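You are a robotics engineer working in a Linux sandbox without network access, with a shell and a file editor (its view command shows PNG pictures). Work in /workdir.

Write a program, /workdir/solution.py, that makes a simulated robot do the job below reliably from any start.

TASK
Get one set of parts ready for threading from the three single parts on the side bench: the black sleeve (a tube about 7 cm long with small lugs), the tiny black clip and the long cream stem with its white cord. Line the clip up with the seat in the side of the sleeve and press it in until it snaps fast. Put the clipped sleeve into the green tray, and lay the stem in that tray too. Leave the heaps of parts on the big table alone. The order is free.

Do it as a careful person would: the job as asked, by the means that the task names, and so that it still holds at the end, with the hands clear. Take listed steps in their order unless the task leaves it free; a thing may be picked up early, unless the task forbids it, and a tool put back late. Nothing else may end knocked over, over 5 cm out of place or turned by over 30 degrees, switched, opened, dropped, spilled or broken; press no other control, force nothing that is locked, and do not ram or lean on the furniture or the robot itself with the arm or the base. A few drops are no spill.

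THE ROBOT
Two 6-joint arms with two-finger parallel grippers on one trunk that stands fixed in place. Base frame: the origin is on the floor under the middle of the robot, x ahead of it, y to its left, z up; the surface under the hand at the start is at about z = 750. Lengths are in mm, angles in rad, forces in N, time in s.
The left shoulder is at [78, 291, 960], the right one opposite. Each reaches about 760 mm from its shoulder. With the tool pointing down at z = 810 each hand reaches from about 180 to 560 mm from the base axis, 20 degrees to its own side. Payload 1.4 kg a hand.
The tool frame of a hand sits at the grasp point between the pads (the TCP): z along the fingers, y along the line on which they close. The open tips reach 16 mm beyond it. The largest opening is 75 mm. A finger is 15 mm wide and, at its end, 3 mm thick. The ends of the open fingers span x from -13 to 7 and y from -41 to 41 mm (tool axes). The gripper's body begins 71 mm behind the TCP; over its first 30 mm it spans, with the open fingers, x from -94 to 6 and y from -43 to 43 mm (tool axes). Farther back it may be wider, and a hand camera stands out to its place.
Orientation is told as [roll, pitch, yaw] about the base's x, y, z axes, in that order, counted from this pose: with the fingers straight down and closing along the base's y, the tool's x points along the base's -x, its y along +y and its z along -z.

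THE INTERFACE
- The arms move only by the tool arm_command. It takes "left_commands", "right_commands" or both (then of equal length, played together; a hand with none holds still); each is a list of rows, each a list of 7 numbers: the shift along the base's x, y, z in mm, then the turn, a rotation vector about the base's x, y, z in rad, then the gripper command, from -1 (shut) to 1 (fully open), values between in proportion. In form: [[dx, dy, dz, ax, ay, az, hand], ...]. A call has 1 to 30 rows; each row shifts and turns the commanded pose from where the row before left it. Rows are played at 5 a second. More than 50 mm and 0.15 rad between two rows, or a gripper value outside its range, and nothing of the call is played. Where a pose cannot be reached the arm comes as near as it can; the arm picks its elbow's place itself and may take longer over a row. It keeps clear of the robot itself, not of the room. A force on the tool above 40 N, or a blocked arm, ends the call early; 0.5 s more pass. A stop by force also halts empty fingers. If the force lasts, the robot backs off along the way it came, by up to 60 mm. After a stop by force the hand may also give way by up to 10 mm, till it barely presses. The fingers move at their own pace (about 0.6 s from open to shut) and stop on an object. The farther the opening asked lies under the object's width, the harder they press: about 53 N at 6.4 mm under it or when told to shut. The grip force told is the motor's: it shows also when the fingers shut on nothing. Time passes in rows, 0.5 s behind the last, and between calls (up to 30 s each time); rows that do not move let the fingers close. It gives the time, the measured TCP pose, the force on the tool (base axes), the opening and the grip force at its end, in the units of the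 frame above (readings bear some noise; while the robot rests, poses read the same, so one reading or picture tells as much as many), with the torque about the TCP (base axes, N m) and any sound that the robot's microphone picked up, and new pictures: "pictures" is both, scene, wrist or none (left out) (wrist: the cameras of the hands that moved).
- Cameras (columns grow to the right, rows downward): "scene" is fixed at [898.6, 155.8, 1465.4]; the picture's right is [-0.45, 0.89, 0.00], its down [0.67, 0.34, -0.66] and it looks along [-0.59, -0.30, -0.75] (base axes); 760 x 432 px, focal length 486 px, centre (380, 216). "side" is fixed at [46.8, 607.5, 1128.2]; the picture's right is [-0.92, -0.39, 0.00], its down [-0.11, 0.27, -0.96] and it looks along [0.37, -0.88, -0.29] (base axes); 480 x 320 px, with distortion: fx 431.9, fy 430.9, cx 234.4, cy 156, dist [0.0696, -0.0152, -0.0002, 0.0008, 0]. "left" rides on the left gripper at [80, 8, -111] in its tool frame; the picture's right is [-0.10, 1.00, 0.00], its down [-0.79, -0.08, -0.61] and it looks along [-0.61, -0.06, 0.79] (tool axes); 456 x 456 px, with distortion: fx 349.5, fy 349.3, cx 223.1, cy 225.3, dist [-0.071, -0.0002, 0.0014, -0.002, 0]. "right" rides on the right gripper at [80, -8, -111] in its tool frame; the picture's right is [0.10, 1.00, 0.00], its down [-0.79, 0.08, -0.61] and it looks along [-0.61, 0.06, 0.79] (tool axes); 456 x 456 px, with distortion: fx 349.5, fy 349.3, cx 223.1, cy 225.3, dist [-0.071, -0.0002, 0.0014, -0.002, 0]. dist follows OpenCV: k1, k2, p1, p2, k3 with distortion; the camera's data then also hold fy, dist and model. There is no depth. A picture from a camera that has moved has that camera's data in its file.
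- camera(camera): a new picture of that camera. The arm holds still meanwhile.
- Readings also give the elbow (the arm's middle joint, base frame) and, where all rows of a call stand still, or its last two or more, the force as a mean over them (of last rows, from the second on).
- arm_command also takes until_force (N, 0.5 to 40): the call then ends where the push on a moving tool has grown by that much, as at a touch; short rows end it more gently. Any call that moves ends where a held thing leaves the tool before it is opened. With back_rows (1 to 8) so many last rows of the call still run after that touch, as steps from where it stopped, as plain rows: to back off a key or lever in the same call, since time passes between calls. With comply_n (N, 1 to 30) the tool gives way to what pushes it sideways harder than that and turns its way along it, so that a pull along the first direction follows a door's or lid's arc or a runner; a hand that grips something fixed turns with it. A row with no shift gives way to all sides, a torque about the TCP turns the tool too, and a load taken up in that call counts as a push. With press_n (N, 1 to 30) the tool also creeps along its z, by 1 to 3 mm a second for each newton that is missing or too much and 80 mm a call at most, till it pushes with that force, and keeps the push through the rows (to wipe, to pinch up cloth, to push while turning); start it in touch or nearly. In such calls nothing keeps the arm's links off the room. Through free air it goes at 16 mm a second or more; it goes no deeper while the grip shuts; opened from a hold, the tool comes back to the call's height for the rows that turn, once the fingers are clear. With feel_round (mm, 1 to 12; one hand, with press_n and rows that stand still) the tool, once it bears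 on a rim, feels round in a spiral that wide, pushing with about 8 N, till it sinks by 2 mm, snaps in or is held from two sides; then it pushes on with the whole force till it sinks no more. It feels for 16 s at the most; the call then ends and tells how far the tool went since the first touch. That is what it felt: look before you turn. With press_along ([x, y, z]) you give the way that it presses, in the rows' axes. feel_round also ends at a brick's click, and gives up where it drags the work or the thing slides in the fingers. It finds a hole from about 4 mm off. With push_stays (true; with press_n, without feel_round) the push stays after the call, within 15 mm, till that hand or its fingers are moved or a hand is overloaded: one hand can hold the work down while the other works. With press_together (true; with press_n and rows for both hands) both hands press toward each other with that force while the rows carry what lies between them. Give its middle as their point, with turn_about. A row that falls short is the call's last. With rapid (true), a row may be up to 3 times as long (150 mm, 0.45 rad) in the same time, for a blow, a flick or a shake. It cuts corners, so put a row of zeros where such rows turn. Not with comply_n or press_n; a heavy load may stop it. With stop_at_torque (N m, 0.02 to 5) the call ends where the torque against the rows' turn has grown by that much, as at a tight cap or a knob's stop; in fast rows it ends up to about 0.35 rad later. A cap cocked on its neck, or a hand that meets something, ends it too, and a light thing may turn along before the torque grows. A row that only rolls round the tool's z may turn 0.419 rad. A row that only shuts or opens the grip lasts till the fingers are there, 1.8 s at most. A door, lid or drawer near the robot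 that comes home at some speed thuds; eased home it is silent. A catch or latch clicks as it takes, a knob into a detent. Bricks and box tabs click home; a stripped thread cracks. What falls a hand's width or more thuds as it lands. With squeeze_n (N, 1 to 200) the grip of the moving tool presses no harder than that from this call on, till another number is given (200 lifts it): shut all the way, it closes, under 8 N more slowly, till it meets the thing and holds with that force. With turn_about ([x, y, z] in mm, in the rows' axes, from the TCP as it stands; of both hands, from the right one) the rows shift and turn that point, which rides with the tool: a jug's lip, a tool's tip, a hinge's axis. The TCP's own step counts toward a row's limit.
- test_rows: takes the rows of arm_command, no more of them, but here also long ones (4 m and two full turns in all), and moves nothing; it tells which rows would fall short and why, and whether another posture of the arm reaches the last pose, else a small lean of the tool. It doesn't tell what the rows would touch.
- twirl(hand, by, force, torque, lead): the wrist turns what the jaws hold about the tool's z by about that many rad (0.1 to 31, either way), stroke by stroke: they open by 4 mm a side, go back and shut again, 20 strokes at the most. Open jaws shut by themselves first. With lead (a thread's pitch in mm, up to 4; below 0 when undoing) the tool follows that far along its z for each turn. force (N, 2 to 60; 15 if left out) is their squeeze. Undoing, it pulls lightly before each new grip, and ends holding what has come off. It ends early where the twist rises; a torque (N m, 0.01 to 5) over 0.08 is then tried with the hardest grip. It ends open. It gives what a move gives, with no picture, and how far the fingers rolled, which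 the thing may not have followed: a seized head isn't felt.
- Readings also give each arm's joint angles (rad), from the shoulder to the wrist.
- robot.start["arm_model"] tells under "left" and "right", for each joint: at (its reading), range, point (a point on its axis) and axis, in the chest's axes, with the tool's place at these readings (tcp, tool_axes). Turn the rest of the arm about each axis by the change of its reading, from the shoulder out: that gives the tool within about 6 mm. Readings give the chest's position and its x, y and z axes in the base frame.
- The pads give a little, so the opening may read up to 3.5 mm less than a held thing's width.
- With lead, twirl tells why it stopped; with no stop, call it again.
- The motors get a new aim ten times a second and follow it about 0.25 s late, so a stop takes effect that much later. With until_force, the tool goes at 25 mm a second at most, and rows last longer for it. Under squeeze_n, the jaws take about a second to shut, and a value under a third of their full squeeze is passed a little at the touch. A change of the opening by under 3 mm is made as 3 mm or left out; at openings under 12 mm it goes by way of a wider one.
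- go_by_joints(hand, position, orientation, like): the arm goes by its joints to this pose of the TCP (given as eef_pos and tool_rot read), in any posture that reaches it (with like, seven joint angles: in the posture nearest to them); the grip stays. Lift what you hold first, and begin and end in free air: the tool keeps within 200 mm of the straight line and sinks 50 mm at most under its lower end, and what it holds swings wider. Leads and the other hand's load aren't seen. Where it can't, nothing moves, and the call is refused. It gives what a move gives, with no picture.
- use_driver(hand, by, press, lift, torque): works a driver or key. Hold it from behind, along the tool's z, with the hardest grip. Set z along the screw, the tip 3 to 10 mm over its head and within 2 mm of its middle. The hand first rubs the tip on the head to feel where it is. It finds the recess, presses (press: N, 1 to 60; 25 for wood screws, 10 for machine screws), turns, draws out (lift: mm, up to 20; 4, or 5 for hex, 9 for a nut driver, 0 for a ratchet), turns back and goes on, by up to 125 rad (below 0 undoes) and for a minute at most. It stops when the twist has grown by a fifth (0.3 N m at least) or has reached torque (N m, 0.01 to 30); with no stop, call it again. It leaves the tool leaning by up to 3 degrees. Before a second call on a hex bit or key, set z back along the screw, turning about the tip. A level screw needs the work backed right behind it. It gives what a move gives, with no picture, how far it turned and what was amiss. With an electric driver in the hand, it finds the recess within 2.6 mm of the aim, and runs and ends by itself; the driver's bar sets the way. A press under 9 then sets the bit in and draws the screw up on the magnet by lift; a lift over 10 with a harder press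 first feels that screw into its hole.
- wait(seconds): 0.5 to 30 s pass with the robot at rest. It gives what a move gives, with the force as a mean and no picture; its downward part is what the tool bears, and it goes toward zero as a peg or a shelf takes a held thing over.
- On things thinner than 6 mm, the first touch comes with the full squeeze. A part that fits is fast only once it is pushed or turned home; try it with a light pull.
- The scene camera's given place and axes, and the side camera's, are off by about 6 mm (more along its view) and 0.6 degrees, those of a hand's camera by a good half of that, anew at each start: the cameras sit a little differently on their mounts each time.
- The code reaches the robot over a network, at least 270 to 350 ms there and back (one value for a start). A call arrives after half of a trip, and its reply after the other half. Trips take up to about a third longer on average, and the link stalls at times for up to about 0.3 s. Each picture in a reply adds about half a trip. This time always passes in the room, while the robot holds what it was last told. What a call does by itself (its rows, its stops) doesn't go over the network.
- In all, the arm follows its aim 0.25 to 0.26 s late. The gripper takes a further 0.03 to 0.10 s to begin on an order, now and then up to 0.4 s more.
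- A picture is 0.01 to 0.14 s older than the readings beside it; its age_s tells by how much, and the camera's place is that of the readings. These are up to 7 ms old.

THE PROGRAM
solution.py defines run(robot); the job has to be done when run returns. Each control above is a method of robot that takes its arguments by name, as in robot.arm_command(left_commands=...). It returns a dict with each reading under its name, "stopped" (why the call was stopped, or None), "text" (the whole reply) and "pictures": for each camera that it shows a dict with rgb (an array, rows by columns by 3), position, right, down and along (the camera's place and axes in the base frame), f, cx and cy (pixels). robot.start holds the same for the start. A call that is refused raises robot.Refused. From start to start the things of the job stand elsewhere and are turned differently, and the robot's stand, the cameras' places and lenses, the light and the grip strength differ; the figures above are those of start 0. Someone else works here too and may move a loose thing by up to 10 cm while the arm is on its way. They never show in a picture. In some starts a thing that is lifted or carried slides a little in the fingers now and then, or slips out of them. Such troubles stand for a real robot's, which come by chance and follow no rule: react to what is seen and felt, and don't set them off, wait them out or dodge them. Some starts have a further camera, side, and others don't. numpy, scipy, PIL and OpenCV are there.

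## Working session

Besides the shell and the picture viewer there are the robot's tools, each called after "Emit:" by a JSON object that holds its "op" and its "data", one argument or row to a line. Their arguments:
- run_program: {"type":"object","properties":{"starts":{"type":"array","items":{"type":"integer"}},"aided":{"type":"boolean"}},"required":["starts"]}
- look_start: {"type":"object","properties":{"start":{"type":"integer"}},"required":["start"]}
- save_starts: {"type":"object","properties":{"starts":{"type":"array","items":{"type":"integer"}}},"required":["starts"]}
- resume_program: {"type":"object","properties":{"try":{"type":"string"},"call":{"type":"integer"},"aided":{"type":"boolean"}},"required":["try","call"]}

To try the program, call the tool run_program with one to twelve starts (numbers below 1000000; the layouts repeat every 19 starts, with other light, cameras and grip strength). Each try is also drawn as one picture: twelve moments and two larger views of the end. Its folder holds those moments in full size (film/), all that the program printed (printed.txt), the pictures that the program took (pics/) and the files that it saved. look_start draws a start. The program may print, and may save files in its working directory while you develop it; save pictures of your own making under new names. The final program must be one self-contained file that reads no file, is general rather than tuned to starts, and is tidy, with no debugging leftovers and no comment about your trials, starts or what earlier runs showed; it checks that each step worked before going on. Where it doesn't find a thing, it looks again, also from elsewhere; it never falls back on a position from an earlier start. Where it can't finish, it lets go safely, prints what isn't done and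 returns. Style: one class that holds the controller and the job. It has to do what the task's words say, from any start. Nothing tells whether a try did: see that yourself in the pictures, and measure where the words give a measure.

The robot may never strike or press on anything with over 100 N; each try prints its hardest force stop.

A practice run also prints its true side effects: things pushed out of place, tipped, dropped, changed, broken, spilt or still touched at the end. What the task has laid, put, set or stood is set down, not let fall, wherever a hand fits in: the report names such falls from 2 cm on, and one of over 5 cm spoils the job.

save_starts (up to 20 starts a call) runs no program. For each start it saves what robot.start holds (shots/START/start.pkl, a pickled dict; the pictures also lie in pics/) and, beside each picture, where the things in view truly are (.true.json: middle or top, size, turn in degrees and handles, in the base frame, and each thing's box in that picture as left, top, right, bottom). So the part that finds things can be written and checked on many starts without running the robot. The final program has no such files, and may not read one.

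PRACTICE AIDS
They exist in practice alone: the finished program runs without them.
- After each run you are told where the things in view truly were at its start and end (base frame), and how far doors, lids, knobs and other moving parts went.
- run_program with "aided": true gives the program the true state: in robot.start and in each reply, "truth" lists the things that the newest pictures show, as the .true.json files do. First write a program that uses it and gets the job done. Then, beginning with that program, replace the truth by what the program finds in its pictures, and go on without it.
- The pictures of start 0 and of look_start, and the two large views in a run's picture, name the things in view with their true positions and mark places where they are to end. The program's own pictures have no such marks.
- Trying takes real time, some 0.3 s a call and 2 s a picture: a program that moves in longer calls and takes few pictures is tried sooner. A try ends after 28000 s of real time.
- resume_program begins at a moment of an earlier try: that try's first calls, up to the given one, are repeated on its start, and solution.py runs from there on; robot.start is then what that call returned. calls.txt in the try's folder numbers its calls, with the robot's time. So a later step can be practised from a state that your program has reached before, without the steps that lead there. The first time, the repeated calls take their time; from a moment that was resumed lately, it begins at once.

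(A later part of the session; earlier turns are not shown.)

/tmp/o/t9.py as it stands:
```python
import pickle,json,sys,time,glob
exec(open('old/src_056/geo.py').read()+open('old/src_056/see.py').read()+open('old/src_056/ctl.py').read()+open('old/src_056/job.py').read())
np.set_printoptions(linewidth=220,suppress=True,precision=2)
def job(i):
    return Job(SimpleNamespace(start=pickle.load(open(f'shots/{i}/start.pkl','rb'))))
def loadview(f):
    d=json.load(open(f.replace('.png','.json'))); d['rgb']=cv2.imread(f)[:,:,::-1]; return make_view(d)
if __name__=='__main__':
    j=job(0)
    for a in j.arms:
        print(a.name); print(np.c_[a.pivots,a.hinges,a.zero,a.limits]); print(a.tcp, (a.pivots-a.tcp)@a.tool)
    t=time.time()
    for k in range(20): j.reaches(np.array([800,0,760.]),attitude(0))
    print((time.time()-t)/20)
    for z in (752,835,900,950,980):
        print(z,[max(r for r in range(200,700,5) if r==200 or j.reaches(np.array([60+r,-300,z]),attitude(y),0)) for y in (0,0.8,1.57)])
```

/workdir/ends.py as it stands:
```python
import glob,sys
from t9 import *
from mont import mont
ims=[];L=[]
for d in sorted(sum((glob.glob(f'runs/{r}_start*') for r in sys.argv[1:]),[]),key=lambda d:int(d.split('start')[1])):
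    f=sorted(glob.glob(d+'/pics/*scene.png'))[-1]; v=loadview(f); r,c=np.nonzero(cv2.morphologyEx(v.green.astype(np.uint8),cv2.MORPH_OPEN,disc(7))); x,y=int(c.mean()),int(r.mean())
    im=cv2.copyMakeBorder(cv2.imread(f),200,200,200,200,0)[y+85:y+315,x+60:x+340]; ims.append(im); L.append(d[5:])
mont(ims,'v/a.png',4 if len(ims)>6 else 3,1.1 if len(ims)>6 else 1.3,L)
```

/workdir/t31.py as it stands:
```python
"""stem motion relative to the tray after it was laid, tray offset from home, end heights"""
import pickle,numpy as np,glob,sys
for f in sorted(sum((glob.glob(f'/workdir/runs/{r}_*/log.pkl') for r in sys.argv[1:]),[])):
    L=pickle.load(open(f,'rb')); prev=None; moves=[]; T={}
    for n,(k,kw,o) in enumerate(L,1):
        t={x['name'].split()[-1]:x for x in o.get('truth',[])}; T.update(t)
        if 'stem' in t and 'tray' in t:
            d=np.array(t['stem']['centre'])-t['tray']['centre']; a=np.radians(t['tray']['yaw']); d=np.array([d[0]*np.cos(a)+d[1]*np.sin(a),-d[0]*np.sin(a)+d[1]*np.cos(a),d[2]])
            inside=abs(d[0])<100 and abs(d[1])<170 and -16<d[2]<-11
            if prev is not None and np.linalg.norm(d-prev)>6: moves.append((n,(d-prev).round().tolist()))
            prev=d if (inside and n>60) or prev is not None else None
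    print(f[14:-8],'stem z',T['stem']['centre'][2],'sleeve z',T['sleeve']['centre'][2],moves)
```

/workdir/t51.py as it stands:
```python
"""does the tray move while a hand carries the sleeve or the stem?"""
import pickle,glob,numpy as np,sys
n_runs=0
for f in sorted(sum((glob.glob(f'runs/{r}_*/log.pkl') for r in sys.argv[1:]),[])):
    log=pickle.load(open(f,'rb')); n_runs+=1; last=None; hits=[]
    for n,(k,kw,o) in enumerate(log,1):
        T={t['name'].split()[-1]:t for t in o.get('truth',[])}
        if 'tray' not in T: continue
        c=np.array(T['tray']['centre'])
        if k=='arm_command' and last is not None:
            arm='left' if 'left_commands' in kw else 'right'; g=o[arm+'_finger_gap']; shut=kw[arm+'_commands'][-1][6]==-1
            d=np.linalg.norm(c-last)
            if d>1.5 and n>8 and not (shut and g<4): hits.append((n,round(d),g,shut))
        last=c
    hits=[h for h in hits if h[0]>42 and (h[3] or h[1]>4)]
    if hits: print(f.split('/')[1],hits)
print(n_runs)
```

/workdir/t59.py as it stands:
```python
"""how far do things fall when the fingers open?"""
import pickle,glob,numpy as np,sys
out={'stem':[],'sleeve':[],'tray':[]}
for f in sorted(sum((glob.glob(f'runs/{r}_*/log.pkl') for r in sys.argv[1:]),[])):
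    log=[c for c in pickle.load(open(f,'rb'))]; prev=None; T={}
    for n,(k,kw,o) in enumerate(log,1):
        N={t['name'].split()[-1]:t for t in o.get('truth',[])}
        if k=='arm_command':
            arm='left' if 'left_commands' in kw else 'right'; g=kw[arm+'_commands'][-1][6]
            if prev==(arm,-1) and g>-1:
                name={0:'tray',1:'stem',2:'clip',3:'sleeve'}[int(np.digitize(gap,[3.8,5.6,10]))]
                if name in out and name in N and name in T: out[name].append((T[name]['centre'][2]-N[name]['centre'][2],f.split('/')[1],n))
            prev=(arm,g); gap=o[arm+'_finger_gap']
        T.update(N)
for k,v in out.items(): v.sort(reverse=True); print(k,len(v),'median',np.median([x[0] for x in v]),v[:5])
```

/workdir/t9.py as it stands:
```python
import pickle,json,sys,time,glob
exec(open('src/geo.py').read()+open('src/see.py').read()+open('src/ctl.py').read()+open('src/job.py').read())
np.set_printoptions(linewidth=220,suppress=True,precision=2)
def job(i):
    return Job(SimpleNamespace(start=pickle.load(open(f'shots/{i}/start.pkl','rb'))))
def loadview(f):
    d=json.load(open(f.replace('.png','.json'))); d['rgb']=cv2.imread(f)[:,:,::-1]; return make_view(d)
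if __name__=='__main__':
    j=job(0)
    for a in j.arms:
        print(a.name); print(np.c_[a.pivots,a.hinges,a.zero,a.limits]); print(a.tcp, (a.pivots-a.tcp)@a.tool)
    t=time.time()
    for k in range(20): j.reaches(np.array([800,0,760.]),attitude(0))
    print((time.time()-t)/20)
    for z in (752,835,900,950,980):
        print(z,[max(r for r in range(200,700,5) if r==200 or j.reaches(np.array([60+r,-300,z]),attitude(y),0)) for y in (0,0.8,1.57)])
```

```bash
cd /workdir && ls && wc -l solution.py src/*.py
```

```text
a10.py
a11.py
a12.py
a13.py
a14.py
a2.py
a3.py
a4.py
a5.py
a6.py
a8.py
a8b.py
a9.py
build.py
e1.py
e10.py
e11.py
e12.py
e13.py
e14.py
e15.py
e16.py
e17.py
e18.py
e2.py
e3.py
e4.py
e5.py
e6.py
e7.py
e70.py
e71.py
e72.py
e73.py
e74.py
e75.py
e76.py
e77.py
e8.py
e9.py
ed.py
ends.py
fit0.py
lg.py
lib0.py
look0.py
mkres.py
mkset.py
mod0.py
mont.py
old
pics
q1.py
q2.py
q3.py
q4.py
q5.py
q6.py
q7.py
q8.py
roll.pkl
runs
set.pkl
setx.sh
shots
solution.py
src
st0.py
start0
t1.py
t10.py
t11.py
t12.py
t13.py
t14.py
t15.py
t16.py
t17.py
t18.py
t19.py
t2.py
t20.py
t21.py
t22.py
t23.py
t24.py
t25.py
t26.py
t27.py
t28.py
t29.py
t3.py
t30.py
t31.py
t4.py
t40.py
t41.py
t42.py
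t43.py
t44.py
t45.py
t46.py
t47.py
t48.py
t49.py
t5.py
t50.py
t51.py
t52.py
t53.py
t54.py
t55.py
t56.py
t57.py
t58.py
t59.py
t6.py
t60.py
t61.py
t7.py
t8.py
t9.py
v
  1600 solution.py
   286 src/ctl.py
    50 src/dev.py
   247 src/geo.py
   613 src/job.py
    11 src/res.py
   395 src/see.py
    15 src/x1.py
    16 src/x10.py
     5 src/x11.py
    11 src/x12.py
    30 src/x13.py
    22 src/x2.py
    26 src/x3.py
    25 src/x4.py
    15 src/x5.py
     5 src/x6.py
    15 src/x7.py
    17 src/x8.py
    19 src/x9.py
  3423 total
```

```bash
cd /workdir && python3 build.py dev x6 && cat build.py && cat src/x6.py && cat src/dev.py
```

```text
1600 lines
import sys,os,re
parts=['geo','see','ctl','job']
s=''.join(open(f'src/{p}.py').read() for p in parts)
if sys.argv[1:]==['final']:
    s=s.replace('\n    def log(self, *a, **k):\n        pass\n','')
    s=re.sub(r'^ *self\.log\(.*\)\n','',s,flags=re.M)
    s+='\n\ndef run(robot):\n    Job(robot).work()\n'
    assert 'log(' not in s.replace('np.log(','')
else:
    for a in sys.argv[1:]: s+='\n\n'+open(f'src/{a}.py').read()
open('solution.py','w').write(s)
compile(s,'solution.py','exec'); print(len(s.splitlines()),'lines')
def run(robot):
    spy=Spy(robot); j=Dev(spy)
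    try: j.work()
    except Exception: traceback.print_exc()
    dump(spy)
import pickle, traceback
np.set_printoptions(linewidth=200, suppress=True, precision=1)
def say(*a):
    print(*a); open('more.txt','a').write(' '.join(map(str,a))+'\n')
class Spy:
    def __init__(s, robot):
        s.r=robot; s.start=robot.start; s.Refused=robot.Refused; s.log=[]; s.n=0; s.truth={}; s.job=None; s.note(robot.start)
    def note(s,o):
        for t in o.get('truth',[]):
            n=t['name'].split()[-1]; old=s.truth.get(n); s.truth[n]=t
            if old and n in('tray','sleeve','clip','stem') and s.job and s.job.arm.grip>-1 and np.linalg.norm(np.subtract(t['centre'],old['centre']))>12: say(f'  [{s.n}] MOVED',n,old['centre'],t['centre'])
    def __getattr__(s,k):
        f=getattr(s.r,k)
        def g(**kw):
            o=f(**kw); s.n+=1; s.note(o)
            s.log.append((k,kw,{a:b for a,b in o.items() if a not in('arm_model','pictures')}))
            for l in o['text'].split('\n'):
                if k!='camera' and l and not l.startswith(('left_','right_','chest','clock','left joints','right joints')): say(f'  [{s.n}]',l[:200])
            return o
        return g
def tr(spy,*names):
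    return ' '.join(f"{n}:{np.array(t['centre']).astype(int)} y{t.get('yaw',0):.0f} t{t.get('tilt',0)}" for n in names for t in [spy.truth.get(n)] if t)
def drawfit(view,parts,s=3):
    a,b,bl,n=outline(view,parts,2.5); C=np.vstack(parts); P=project(view,C[a]*(1-bl)+C[b]*bl)
    c=project(view,C).mean(0); w=int(max(45,abs(project(view,C)-c).max()+15)); x0,y0=int(max(c[0]-w,0)),int(max(c[1]-w,0))
    im=(255*(view.rgb/255)**0.6).astype(np.uint8)[y0:y0+2*w,x0:x0+2*w,::-1]
    if not im.size: return np.zeros((10,10,3),np.uint8)
    s=400/(2*w); im=cv2.resize(im,None,fx=s,fy=s,interpolation=cv2.INTER_CUBIC)
    for p in P: cv2.circle(im,tuple(((p-(x0,y0)+0.5)*s-0.5).round().astype(int).tolist()),1,(0,255,0),-1)
    return im
class Dev(Job):
    def let_go(s):
        import sys; open('more.txt','a').write(f'[{s.robot.n}] SETBACK {sys.exc_info()[1]}\n'); print(f'   at [{s.robot.n}]'); super().let_go()
    def __init__(s,spy):
        super().__init__(spy); spy.job=s
    def log(s,tag,*a,pose=None,score=None,view=None):
        spy=s.robot; out=[f'[{spy.n}]',s.arm.name[0],tag]+[np.array2string(np.array(x),precision=2 if tag in('hand',) else 1).replace('\n','') if isinstance(x,(np.ndarray,list)) else (f'{x:.2f}' if isinstance(x,float) else str(x)) for x in a]
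        if pose is not None:
            out+=[str(pose[:3]),str(np.degrees(pose[3:])),f'{score:.2f}']
            if view is not None: cv2.imwrite(f'fit_{spy.n:03d}_{tag}.jpg',drawfit(view,placed(SLEEVE if a[0]=='sleeve' else CLIP,pose)))
        if tag in('seat','shut','in hand','press','after'): out.append(rel(spy))
        open('more.txt','a').write(' '.join(out)+'\n')
        if tag in s.shown: print(*out)
    shown=()
def dump(spy): pickle.dump(spy.log,open('log.pkl','wb'))
def rel(spy):
    c,s=spy.truth.get('clip'),spy.truth.get('sleeve')
    if not c or not s: return ''
    d=(np.array(c['centre'])-s['centre'])@turn(np.radians(s['yaw'])*UP)
    return f"| true {d} dy{(c['yaw']-s['yaw']+90)%360-90:.0f} t{c['tilt']},{s['tilt']} S{s['centre'][0]:.0f},{s['centre'][1]:.0f}"
```

Emit:
{"op": "run_program", "data": {
  "starts": [300,306,307,308,309,310,311,312,313,314,315,316],
  "aided": true
}}

```text
start 300: the program ran to its end; ended at 346 s after 230 calls; force stops 0; side effects: none; picture: runs/077_start300/film.png
truly, at the start (base frame, mm): spare black sleeve middle [439.0, 100.0, 758.0], turned 50.0 degrees; green tray middle [525.0, -123.0, 776.0], turned 2.0 degrees; spare stem middle [389.0, -24.0, 754.0], turned 10.0 degrees; stem's tied cord middle [289.0, -141.0, 752.0]; loose clip middle [280.0, 120.0, 752.0], turned 180.0 degrees
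truly, at the end (base frame, mm): spare black sleeve middle [550.0, -86.0, 762.0], turned 95.0 degrees; green tray middle [524.0, -135.0, 772.0], turned 1.0 degrees; spare stem middle [491.0, -115.0, 759.0], turned 89.0 degrees; stem's tied cord middle [551.0, -214.0, 756.0]; loose clip middle [550.0, -84.0, 771.0], turned -84.0 degrees
truly, parts that move: white tip turns from 0 (shut) to 90 (open) degrees: -1.2 at the start, -85.7 to -1.2 on the way, -1.2 at the end
  [184] heard: snap
Done.

start 306: the program ran to its end; ended at 316 s after 207 calls; force stops 0; side effects: none; picture: runs/077_start306/film.png
truly, at the start (base frame, mm): spare black sleeve middle [418.0, 144.0, 758.0], turned -70.0 degrees; green tray middle [525.0, -123.0, 776.0], turned 2.0 degrees; spare stem middle [389.0, -24.0, 754.0], turned 10.0 degrees; stem's tied cord middle [289.0, -141.0, 752.0]; loose clip middle [280.0, 120.0, 752.0], turned 180.0 degrees
truly, at the end (base frame, mm): spare black sleeve middle [704.0, -101.0, 762.0], turned 94.0 degrees; green tray middle [626.0, -116.0, 772.0], turned -1.0 degrees; spare stem middle [607.0, -146.0, 759.0], turned 97.0 degrees
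truly, parts that move: white tip turns from 0 (shut) to 90 (open) degrees: -1.2 at the start, -90 to -1.2 on the way, -1.2 at the end
  [5] MOVED tray [525.0, -123.0, 776.0] [559.0, -121.0, 776.0]
  [6] MOVED tray [559.0, -121.0, 776.0] [624.0, -117.0, 772.0]
Setback: the tray has been moved.
   at [14]
  [127] heard: snap
Setback: the sleeve is out of reach.
   at [137]
Done.

start 307: the program ran to its end; ended at 315 s after 204 calls; force stops 0; side effects: none; picture: runs/077_start307/film.png
truly, at the start (base frame, mm): spare black sleeve middle [334.0, 154.0, 758.0], turned 30.0 degrees; green tray middle [525.0, -123.0, 776.0], turned 2.0 degrees; spare stem middle [389.0, -24.0, 754.0], turned 10.0 degrees; loose clip middle [280.0, 120.0, 752.0], turned 180.0 degrees; stem's tied cord middle [289.0, -141.0, 752.0]
truly, at the end (base frame, mm): spare black sleeve middle [584.0, -53.0, 762.0], turned -87.0 degrees; green tray middle [524.0, -130.0, 772.0], turned 2.0 degrees; spare stem middle [495.0, -112.0, 759.0], turned 90.0 degrees; stem's tied cord middle [538.0, -199.0, 756.0]
truly, parts that move: white tip turns from 0 (shut) to 90 (open) degrees: -1.2 at the start, -82.5 to -1.2 on the way, -1.2 at the end
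  [166] heard: snap
Done.

start 308: the program ran to its end; ended at 332 s after 217 calls; force stops 0; side effects: none; picture: runs/077_start308/film.png
truly, at the start (base frame, mm): spare black sleeve middle [432.0, 133.0, 758.0], turned 14.0 degrees; green tray middle [575.0, -123.0, 776.0], turned 2.0 degrees; spare stem middle [439.0, -24.0, 754.0], turned 10.0 degrees; stem's tied cord middle [339.0, -141.0, 752.0]
truly, at the end (base frame, mm): spare black sleeve middle [605.0, -132.0, 762.0], turned 95.0 degrees; green tray middle [574.0, -128.0, 772.0], turned 1.0 degrees; spare stem middle [553.0, -126.0, 759.0], turned 91.0 degrees; stem's tied cord middle [605.0, -228.0, 755.0]
truly, parts that move: white tip turns from 0 (shut) to 90 (open) degrees: -1.2 at the start, -90 to -1.2 on the way, -1.2 at the end
  [173] heard: snap
Done.

start 309: the program ran to its end; ended at 291 s after 196 calls; force stops 0; side effects: none; picture: runs/077_start309/film.png
truly, at the start (base frame, mm): spare black sleeve middle [394.0, 142.0, 758.0], turned -62.0 degrees; green tray middle [525.0, -173.0, 776.0], turned 2.0 degrees; spare stem middle [389.0, -74.0, 754.0], turned 10.0 degrees; stem's tied cord middle [289.0, -191.0, 752.0]
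truly, at the end (base frame, mm): spare black sleeve middle [579.0, -114.0, 762.0], turned -91.0 degrees; green tray middle [520.0, -180.0, 772.0], turned 1.0 degrees; spare stem middle [493.0, -180.0, 759.0], turned 91.0 degrees; stem's tied cord middle [540.0, -265.0, 756.0]; white tip middle [490.0, -66.0, 757.0], turned to -1.2 degrees (shut 0.0, open 90.0); loose clip middle [579.0, -116.0, 771.0], turned 89.0 degrees
truly, parts that move: white tip turns from 0 (shut) to 90 (open) degrees: -1.2 at the start, -82.6 to -1.2 on the way, -1.2 at the end
  [156] heard: snap
Done.

start 310: the program ran to its end; ended at 349 s after 230 calls; force stops 0; side effects: none; picture: runs/077_start310/film.png
truly, at the start (base frame, mm): spare black sleeve middle [256.0, -53.0, 758.0], turned 83.0 degrees; green tray middle [520.0, -176.0, 776.0], turned 3.0 degrees; spare stem middle [383.0, -77.0, 754.0], turned 7.0 degrees; loose clip middle [280.0, 70.0, 752.0], turned 180.0 degrees; stem's tied cord middle [246.0, -161.0, 760.0]
truly, at the end (base frame, mm): spare black sleeve middle [542.0, -254.0, 762.0], turned 93.0 degrees; green tray middle [514.0, -176.0, 772.0], turned 3.0 degrees; spare stem middle [490.0, -182.0, 758.0], turned -92.0 degrees; white tip middle [485.0, -297.0, 757.0], turned to -5.4 degrees (shut 0.0, open 90.0); stem's tied cord middle [445.0, -90.0, 756.0]; loose clip middle [541.0, -252.0, 771.0], turned -86.0 degrees
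truly, parts that move: white tip turns from 0 (shut) to 90 (open) degrees: 0.6 at the start, -29 to 1.7 on the way, -5.4 at the end
  [190] heard: snap
Done.

start 311: the program ran to its end; ended at 361 s after 230 calls; force stops 0; side effects: none; picture: runs/077_start311/film.png
truly, at the start (base frame, mm): spare black sleeve middle [367.0, -20.0, 758.0], turned -142.0 degrees; green tray middle [623.0, 125.0, 776.0], turned 92.0 degrees; spare stem middle [524.0, -11.0, 754.0], turned 100.0 degrees; loose clip middle [380.0, -120.0, 752.0], turned -90.0 degrees; stem's tied cord middle [641.0, -111.0, 752.0]
truly, at the end (base frame, mm): spare black sleeve middle [544.0, 114.0, 762.0], turned 2.0 degrees; green tray middle [621.0, 135.0, 772.0], turned 91.0 degrees; spare stem middle [615.0, 167.0, 759.0], turned -179.0 degrees; white tip middle [500.0, 165.0, 757.0], turned to -1.2 degrees (shut 0.0, open 90.0); loose clip middle [546.0, 114.0, 771.0], turned 1.0 degrees
truly, parts that move: white tip turns from 0 (shut) to 90 (open) degrees: -1.2 at the start, -70.6 to -1.2 on the way, -1.2 at the end
  [186] heard: snap
Done.

start 312: the program ran to its end; ended at 347 s after 219 calls; force stops 0; side effects: none; picture: runs/077_start312/film.png
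truly, at the start (base frame, mm): spare black sleeve middle [400.0, 204.0, 758.0], turned 168.0 degrees; green tray middle [575.0, -73.0, 776.0], turned 2.0 degrees; spare stem middle [439.0, 26.0, 754.0], turned 10.0 degrees; stem's tied cord middle [339.0, -91.0, 752.0]; loose clip middle [330.0, 170.0, 752.0], turned 180.0 degrees
truly, at the end (base frame, mm): spare black sleeve middle [597.0, -15.0, 762.0], turned 95.0 degrees; green tray middle [576.0, -76.0, 772.0], turned 1.0 degrees; spare stem middle [553.0, -62.0, 759.0], turned 90.0 degrees
truly, parts that move: white tip turns from 0 (shut) to 90 (open) degrees: -1.2 at the start, -86.7 to -1.1 on the way, -1.2 at the end
  [180] heard: snap
Done.

start 313: the program ran to its end; ended at 386 s after 229 calls; force stops 0; side effects: none; picture: runs/077_start313/film.png
truly, at the start (base frame, mm): spare black sleeve middle [288.0, -89.0, 758.0], turned -64.0 degrees; green tray middle [575.0, -223.0, 776.0], turned 2.0 degrees; spare stem middle [439.0, -124.0, 754.0], turned 10.0 degrees; loose clip middle [330.0, 20.0, 752.0], turned 180.0 degrees; stem's tied cord middle [339.0, -241.0, 752.0]
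truly, at the end (base frame, mm): spare black sleeve middle [674.0, -133.0, 762.0], turned 91.0 degrees; green tray middle [668.0, -202.0, 772.0], turned -1.0 degrees; spare stem middle [635.0, -218.0, 759.0], turned -90.0 degrees
truly, parts that move: white tip turns from 0 (shut) to 90 (open) degrees: -1.2 at the start, -87.5 to -1.2 on the way, -1.2 at the end
  [5] MOVED tray [575.0, -223.0, 776.0] [630.0, -203.0, 775.0]
  [6] MOVED tray [630.0, -203.0, 775.0] [665.0, -189.0, 772.0]
Setback: the tray has been moved.
   at [13]
  [168] heard: snap
Done.

start 314: the program ran to its end; ended at 505 s after 299 calls; force stops 0; side effects: none; picture: runs/077_start314/film.png
truly, at the start (base frame, mm): spare black sleeve middle [265.0, -5.0, 758.0], turned 52.0 degrees; green tray middle [525.0, -173.0, 776.0], turned 2.0 degrees; spare stem middle [389.0, -74.0, 754.0], turned 10.0 degrees; loose clip middle [280.0, 70.0, 752.0], turned 180.0 degrees; stem's tied cord middle [289.0, -191.0, 752.0]
truly, at the end (base frame, mm): spare black sleeve middle [553.0, -260.0, 762.0], turned 91.0 degrees; green tray middle [511.0, -184.0, 772.0], turned 0.0 degrees; spare stem middle [508.0, -187.0, 758.0], turned -92.0 degrees; white tip middle [502.0, -301.0, 757.0], turned to 9.3 degrees (shut 0.0, open 90.0); loose clip middle [553.0, -258.0, 771.0], turned -89.0 degrees; stem's tied cord middle [492.0, -109.0, 755.0]
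truly, parts that move: white tip turns from 0 (shut) to 90 (open) degrees: -1.2 at the start, -84.2 to 9.4 on the way, 9.3 at the end
Setback: the fingers would not settle at the clip.
   at [173]
  [258] heard: snap
Done.

start 315: the program ran to its end; ended at 309 s after 205 calls; force stops 0; side effects: none; picture: runs/077_start315/film.png
truly, at the start (base frame, mm): spare black sleeve middle [382.0, -16.0, 758.0], turned 28.0 degrees; green tray middle [623.0, 126.0, 776.0], turned 92.0 degrees; spare stem middle [524.0, -11.0, 754.0], turned 100.0 degrees; loose clip middle [380.0, -120.0, 752.0], turned -90.0 degrees; stem's tied cord middle [641.0, -110.0, 752.0]
truly, at the end (base frame, mm): spare black sleeve middle [553.0, 111.0, 762.0], turned 3.0 degrees; green tray middle [625.0, 135.0, 772.0], turned 92.0 degrees; spare stem middle [629.0, 166.0, 759.0], turned -175.0 degrees; white tip middle [515.0, 157.0, 757.0], turned to -1.2 degrees (shut 0.0, open 90.0); loose clip middle [555.0, 111.0, 771.0], turned -179.0 degrees
truly, parts that move: white tip turns from 0 (shut) to 90 (open) degrees: -1.2 at the start, -70.2 to -1.2 on the way, -1.2 at the end
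  [36] MOVED tray [566.0, 244.0, 772.0] [617.0, 244.0, 772.0]
  [160] heard: snap
Done.

start 316: the program ran to its end; ended at 316 s after 207 calls; force stops 0; side effects: none; picture: runs/077_start316/film.png
truly, at the start (base frame, mm): spare black sleeve middle [420.0, 150.0, 758.0], turned 7.0 degrees; green tray middle [575.0, -73.0, 776.0], turned 2.0 degrees; spare stem middle [439.0, 26.0, 754.0], turned 10.0 degrees; stem's tied cord middle [339.0, -91.0, 752.0]
truly, at the end (base frame, mm): spare black sleeve middle [599.0, -95.0, 762.0], turned -93.0 degrees; green tray middle [541.0, -160.0, 772.0], turned 1.0 degrees; spare stem middle [511.0, -160.0, 759.0], turned 91.0 degrees; stem's tied cord middle [528.0, -225.0, 756.0]; white tip middle [510.0, -46.0, 757.0], turned to -1.2 degrees (shut 0.0, open 90.0)
truly, parts that move: white tip turns from 0 (shut) to 90 (open) degrees: -1.2 at the start, -81.9 to -1.1 on the way, -1.2 at the end
  [7] MOVED tray [575.0, -73.0, 776.0] [537.0, -147.0, 775.0]
Setback: the tray has been moved.
   at [13]
  [168] heard: snap
  [200] MOVED clip [586.0, -96.0, 776.0] [599.0, -97.0, 771.0]
Done.
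```

```bash
cd /workdir && python3 ends.py 077; python3 t31.py 077; python3 t51.py 077; python3 t59.py 077; mkdir -p old/src_077 && cp src/*.py old/src_077/
```

```text
077_start300 stem z 759.0 sleeve z 762.0 []
077_start306 stem z 759.0 sleeve z 762.0 [(199, [14.0, -20.0, 1.0])]
077_start307 stem z 759.0 sleeve z 762.0 []
077_start308 stem z 759.0 sleeve z 762.0 []
077_start309 stem z 759.0 sleeve z 762.0 []
077_start310 stem z 758.0 sleeve z 762.0 []
077_start311 stem z 759.0 sleeve z 762.0 []
077_start312 stem z 759.0 sleeve z 762.0 []
077_start313 stem z 759.0 sleeve z 762.0 []
077_start314 stem z 758.0 sleeve z 762.0 [(109, [33.0, -7.0, 8.0]), (110, [-8.0, 0.0, -9.0])]
077_start315 stem z 759.0 sleeve z 762.0 [(83, [-0.0, -19.0, 0.0])]
077_start316 stem z 759.0 sleeve z 762.0 []
077_start300 [(221, 4, 18.2, True)]
077_start306 [(198, 2, 18.1, True), (199, 2, 18.2, True)]
077_start312 [(72, 5, 25.6, False), (211, 2, 18.1, True)]
077_start316 [(78, 5, 25.6, False), (198, 4, 18.2, True), (199, 4, 18.2, True)]
12
stem 12 median 1.0 [(4.0, '077_start307', 69), (3.0, '077_start314', 91), (2.0, '077_start308', 71), (2.0, '077_start300', 69), (1.0, '077_start316', 78)]
sleeve 13 median 4.0 [(7.0, '077_start316', 200), (6.0, '077_start309', 189), (6.0, '077_start306', 200), (4.0, '077_start312', 212), (4.0, '077_start308', 210)]
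tray 22 median 1.0 [(5.0, '077_start312', 28), (3.0, '077_start314', 30), (2.0, '077_start315', 29), (2.0, '077_start313', 37), (2.0, '077_start311', 29)]
```

View /workdir/v/a.png

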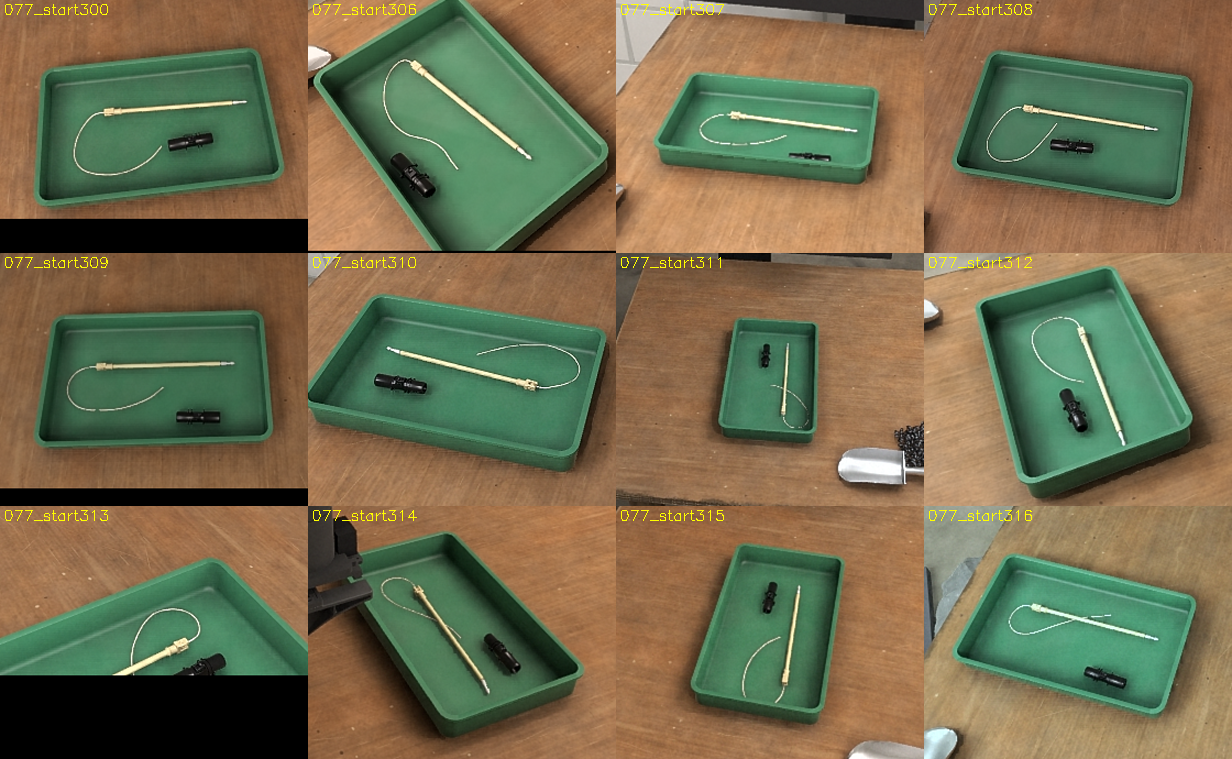

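```bash
cd /workdir && cat src/geo.py
```

```text
"""Snap the clip into the sleeve, then lay the sleeve and the stem in the green tray.

Lengths are in mm, angles in rad. The pose of a thing is [x, y, z, roll, pitch, yaw] in the base
frame; its shape is a list of convex parts, each given by its corner points.
"""
import collections
import contextlib
import itertools
import re
from types import SimpleNamespace

import cv2
import numpy as np
from scipy.ndimage import map_coordinates
from scipy.optimize import least_squares
from scipy.spatial.transform import Rotation

TABLE = 750.0
UP = np.array([0.0, 0.0, 1.0])
FINGERS_DOWN = np.diag([-1.0, 1.0, -1.0])
HANDS = ("left", "right")
JOINTS = [0, 1, 3, 4, 5, 6]                      # the readings that belong to real joints
STIFFNESS = np.array([80e3, 80e3, 80e3, 10e3, 10e3, 10e3])    # N mm / rad
BLOCKED = 34.0                                   # a hand that trails its command farther has met something
FULL_GAP = 75.0
CRUISE = 835.0                                   # fingertip height that clears the tray
HEADROOM = 72.0                                  # lift that takes a thing from the table over the tray's wall
PARK_HEIGHT = 940.0
TIP = np.array([1.4, 0.0, 16.0])                 # middle of the fingers' ends, tool frame
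WRIST = np.array([-44.0, 0.0, -240.0])           # end of the forearm, tool frame
MOTOR = np.array([-115.0, 0.0, -235.0])          # the wrist's motor, tool frame
BODY = np.array([-44.0, 0.0, -125.0])            # middle of the gripper's body, tool frame
CAMERA = np.array([80.0, 0.0, -111.0])
TRUNK_FRONT, TRUNK_TOP = 178.0, 870.0


# ---------------------------------------------------------------- geometry

def turn(vector):
    return Rotation.from_rotvec(vector).as_matrix()


def turn_between(start, end):
    return Rotation.from_matrix(end @ start.T).as_rotvec()


def heading(yaw):
    return np.array([np.cos(yaw), np.sin(yaw), 0.0])


def wrap(angle, period=2 * np.pi):
    return (angle + period / 2) % period - period / 2


def attitude(yaw, lean=(0, 0, 0)):
    """Tool axes: fingers down, turned by yaw, then leaned by a rotation vector."""
    return turn(lean) @ turn(yaw * UP) @ FINGERS_DOWN


def yaw_and_lean(axes):
    """The inverse of attitude."""
    axis = np.cross(UP, -axes[:, 2])
    lean = axis / np.sinc(np.arccos(np.clip(-axes[2, 2], -1, 1)) / np.pi)
    level = turn(-lean) @ axes
    return np.arctan2(-level[1, 0], -level[0, 0]), lean


def led(pose, lead):
    """A (position, axes) pair moved on by a shift and a turn."""
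    return pose[0] + lead[:3], turn(lead[3:]) @ pose[1]


def axes_of(pose):
    return Rotation.from_euler("xyz", pose[3:]).as_matrix()


def placed(parts, pose):
    axes = axes_of(pose)
    return [part @ axes.T + pose[:3] for part in parts]


def local(points, pose):
    return (points - pose[:3]) @ axes_of(pose)


def raised(pose, height):
    return pose + (0, 0, height, 0, 0, 0)


def carried(pose, old, new):
    """The pose that lies to a level thing at new as this one lies to it at old."""
    x, y, _ = new[:3] + axes_of(new) @ local(pose[:3], old)
    return np.r_[x, y, pose[2:5], pose[5] + new[5] - old[5]]


def box(xs, ys, zs):
    return np.array(list(itertools.product(xs, ys, zs)), float)


def tube(*rings):
    """A body round the x axis, from its (x, radius) rings."""
    a = np.linspace(0, 2 * np.pi, 36, endpoint=False)
    return np.vstack([np.c_[np.full(len(a), x), r * np.cos(a), r * np.sin(a)] for x, r in rings])


def rod(start, end, radius):
    directions = np.array([d / np.linalg.norm(d) for d in box(*[(-1, 0, 1)] * 3) if d.any()])
    return np.vstack([start + radius * directions, end + radius * directions])


def rounded_plate(half_x, half_y, radius, z):
    a = np.linspace(0, np.pi / 2, 5)
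    corner = np.c_[half_x - radius + radius * np.cos(a), half_y - radius + radius * np.sin(a)]
    ring = np.vstack([corner * signs for signs in itertools.product((1, -1), repeat=2)])
    return np.c_[ring, np.full(len(ring), z)]


def fingertips(gap):
    """The last 20 mm of both fingers, tool frame."""
    return [np.vstack([box((6.6, -3.85), (s * gap / 2, s * (gap / 2 + 2.8)), (16,)),
                       box((6.6, -24.9), (s * gap / 2, s * (gap / 2 + 6.3)), (-4,))]) for s in (-1, 1)]


def finger_roots(gap):
    """The rest of both fingers and the gripper's body, tool frame."""
    roots = [np.vstack([box((6.6, -25), (s * gap / 2, s * (gap / 2 + 6.3)), (-4,)),
                        box((6.6, -80), (s * gap / 2, s * (gap / 2 + 34)), (-60,))]) for s in (-1, 1)]
    return roots + [box((10, -94), (-75, 75), (-56, -75))]


def box_distance(points, pose, half):
    """How far points lie outside a level rectangle, seen from above; inside counts negative."""
    beyond = abs(local(points, pose)[..., :2]) - half
    return np.linalg.norm(np.maximum(beyond, 0), axis=-1) + np.minimum(beyond.max(-1), 0)


# ---------------------------------------------------------------- the things

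SLEEVE = ([tube((-34, 8.4), (-6.65, 8.4)), tube((-6.65, 7.5), (15.2, 7.5)), tube((15.2, 7.5), (34, 7.7))]
          + [tube((x - 0.8, 8.8), (x + 0.8, 8.8)) for x in (10.6, 15.2)]
          + [box((x - 0.8, x + 0.8), (-11.1, 11.1), (-2.2, 2.2)) for x in (-8.4, 10.6, 15.2)]
          + [box((-4, 8.1), (-4.2, 4.2), (0, 8.1))])
SLEEVE_RADIUS = 8.4
LUG_ROLL = 0.72                                  # how far a sleeve has rolled that leans on its lugs
SEAT = np.array([2.0, 0.0, 6.8])                 # where the loose clip's foot rests on the sleeve
CLIP = [box((-6, 6), (-4, 4), (-2.5, 2.5))]
CLIP_HEIGHT = 5.0
CLIP_FOOT = 2.0                                  # how far the held clip stands out of the fingers
PRESS_GAP = 3.0                                  # fingertips this far apart bear on both sides of the clip
BLUR_DEPTH = 2.0                                 # blur shrinks a dark figure, so it seems this much lower
TRAY_HALF = np.array([170.0, 100.0])
TRAY_HEIGHT = 45.0
TRAY_FLOOR = 2.5
TRAY = [np.vstack([rounded_plate(174.7, 104.7, 19, z) for z in (42, TRAY_HEIGHT)]),
        np.vstack([rounded_plate(170, 100, 16, 42), rounded_plate(166.5, 96.5, 14.5, 0)])]
STEM_RADIUS = 3.5
SHAFT_LENGTH = 202.0                             # the stem's cream part
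STEM_LENGTH = 225.0                              # from the head's end to the end of the white tip
CORD_FREE = 1045.0                               # height of the stem's head at which the cord clears the tray
EASY_REACH = 600.0                               # how far from a shoulder the tray is still easy to fill
ELBOW_ROOM = 100.0                               # how far from the tray the sleeve is laid on the table
CRAMPED = 800.0                                  # cost from which on a pose is shunned
GLARE = 238.0                                    # brightness from which on a colour is washed out
UNSEEN = 0.1                                     # chance that ground out of the picture is taken
MOST_TRIES, MOST_ROUNDS = 12, 48                 # tries of one step, and of all steps together

# How far from a shoulder each thing is looked for.
RANGES = {"clip": 600, "sleeve": 690, "stem": 780, "tray": 780}
# The share of its outline that has to fit the picture: to know a thing, and to follow it between the fingers.
FIT_TO_KNOW = {"clip": 0.37, "sleeve": 0.48}
FIT_TO_FOLLOW = {"clip": 0.19, "sleeve": 0.41}

# A grip is [x, y, z, lean, yaw] in the axes of the thing; grips and resting places carry a cost.
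LEANS = (0.0, 0.17, -0.17, 0.35, -0.35, 0.5, -0.5)
FLIPS = (0.0, np.pi)
TRAY_GRIPS = ([(1.5 * abs(x) + 400 * abs(lean), np.array([x, side * 98.5, 24, lean, flip]))
               for x in range(-140, 141, 20) for side in (-1, 1) for lean in LEANS for flip in FLIPS]
              + [(150 + 1.5 * abs(y), np.array([side * 168.5, y, 24, 0, np.pi / 2 + flip]))
                 for y in (-30, 0, 30) for side in (-1, 1) for flip in FLIPS])
STEM_GRIPS = [(0.2 * abs(x - 80) + 300 * abs(lean), np.array([x, 0, -3, lean, flip]))
              for x in range(50, 171, 15) for lean in LEANS for flip in FLIPS]
SLEEVE_GRIPS = [(500 * abs(lean), np.array([-23 - 3.4 * np.cos(flip), 0, -6, lean, flip]))
                for lean in LEANS for flip in FLIPS]


def in_hand(pose, grip):
    """The hand's pose for a grip on a thing."""
    axes = axes_of(pose)
    return pose[:3] + axes @ grip[:3], axes @ turn(grip[4] * UP) @ attitude(0, (0, -grip[3], 0))


def clears_trunk(tip, axes, spare):
    """Whether the hand in this pose keeps so far off the trunk, also while it feels for a floor below."""
    x, _, z = ((np.vstack([CAMERA, box((6, -94), (-50, 50), (-71,))]) - TIP) @ axes.T + tip).T
    return ((x > TRUNK_FRONT + spare) | (z > TRUNK_TOP + 40)).all()


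def clears_tray(tip, axes, tray):
    """Whether the hand in this pose stays off the tray's walls, with its fingers a little open."""
    for part in fingertips(30) + finger_roots(30):
        corners = (part - TIP) @ axes.T + tip
        points = np.linspace(corners[:, None], corners[None], 9).reshape(-1, 3)
        distance = box_distance(points[points[:, 2] < TABLE + TRAY_HEIGHT + 8], tray, TRAY_HALF)
        if not ((distance > 10).all() or (distance < -18).all()):
            return False
    return True


def in_tray(tray, x, y, z, roll, yaw):
    return np.r_[tray[:3] + axes_of(tray) @ (x, y, z + TRAY_FLOOR), roll, 0, tray[5] + yaw]


def stem_rests(tray):
    """Poses for the stem along the tray, with room for the cord in front of its head."""
    return [(0.3 * abs(y) + 300 * abs(roll), in_tray(tray, -92 * np.cos(flip), y, STEM_RADIUS, roll, flip))
            for y in (-55, -30, 30, 55) for flip in FLIPS for roll in LEANS]


def sleeve_rests(tray):
    """Poses for the sleeve on the tray's floor."""
    rests = [(300 * abs(roll), in_tray(tray, x, y, SLEEVE_RADIUS, roll, yaw))
             for x in range(-130, 131, 26) for y in range(-60, 61, 20)
             for yaw in np.arange(8) * np.pi / 4 for roll in LEANS]
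    return [(cost, rest) for cost, rest in rests
            if box_distance(stretch(rest, -36, 36), tray, TRAY_HALF).max() < -35]


def rests_after_shift(rests, old, new):
    """The rests once the tray has gone from old to new: those in it go along, those close to it are lost."""
    return ([(cost, carried(rest, old, new)) for cost, rest in rests if box_distance(rest[:3], old, TRAY_HALF) < 0]
            + [(cost, rest) for cost, rest in rests
               if min(box_distance(rest[:3], tray, TRAY_HALF) for tray in (old, new)) > ELBOW_ROOM])


def stretch(pose, start, end):
    """Points along the x axis of a thing."""
    return pose[:3] + np.outer(np.linspace(start, end, 15), heading(pose[5]))


def stem_pose(ends):
    """The stem's pose: at the end of its head, with x along the shaft."""
    dx, dy, _ = ends[1] - ends[0]
    return np.r_[ends[0, :2], TABLE + STEM_RADIUS, 0, 0, np.arctan2(dy, dx)]


def end_for_end(stem):
    return stem + np.r_[SHAFT_LENGTH * heading(stem[5]), 0, 0, np.pi]
```

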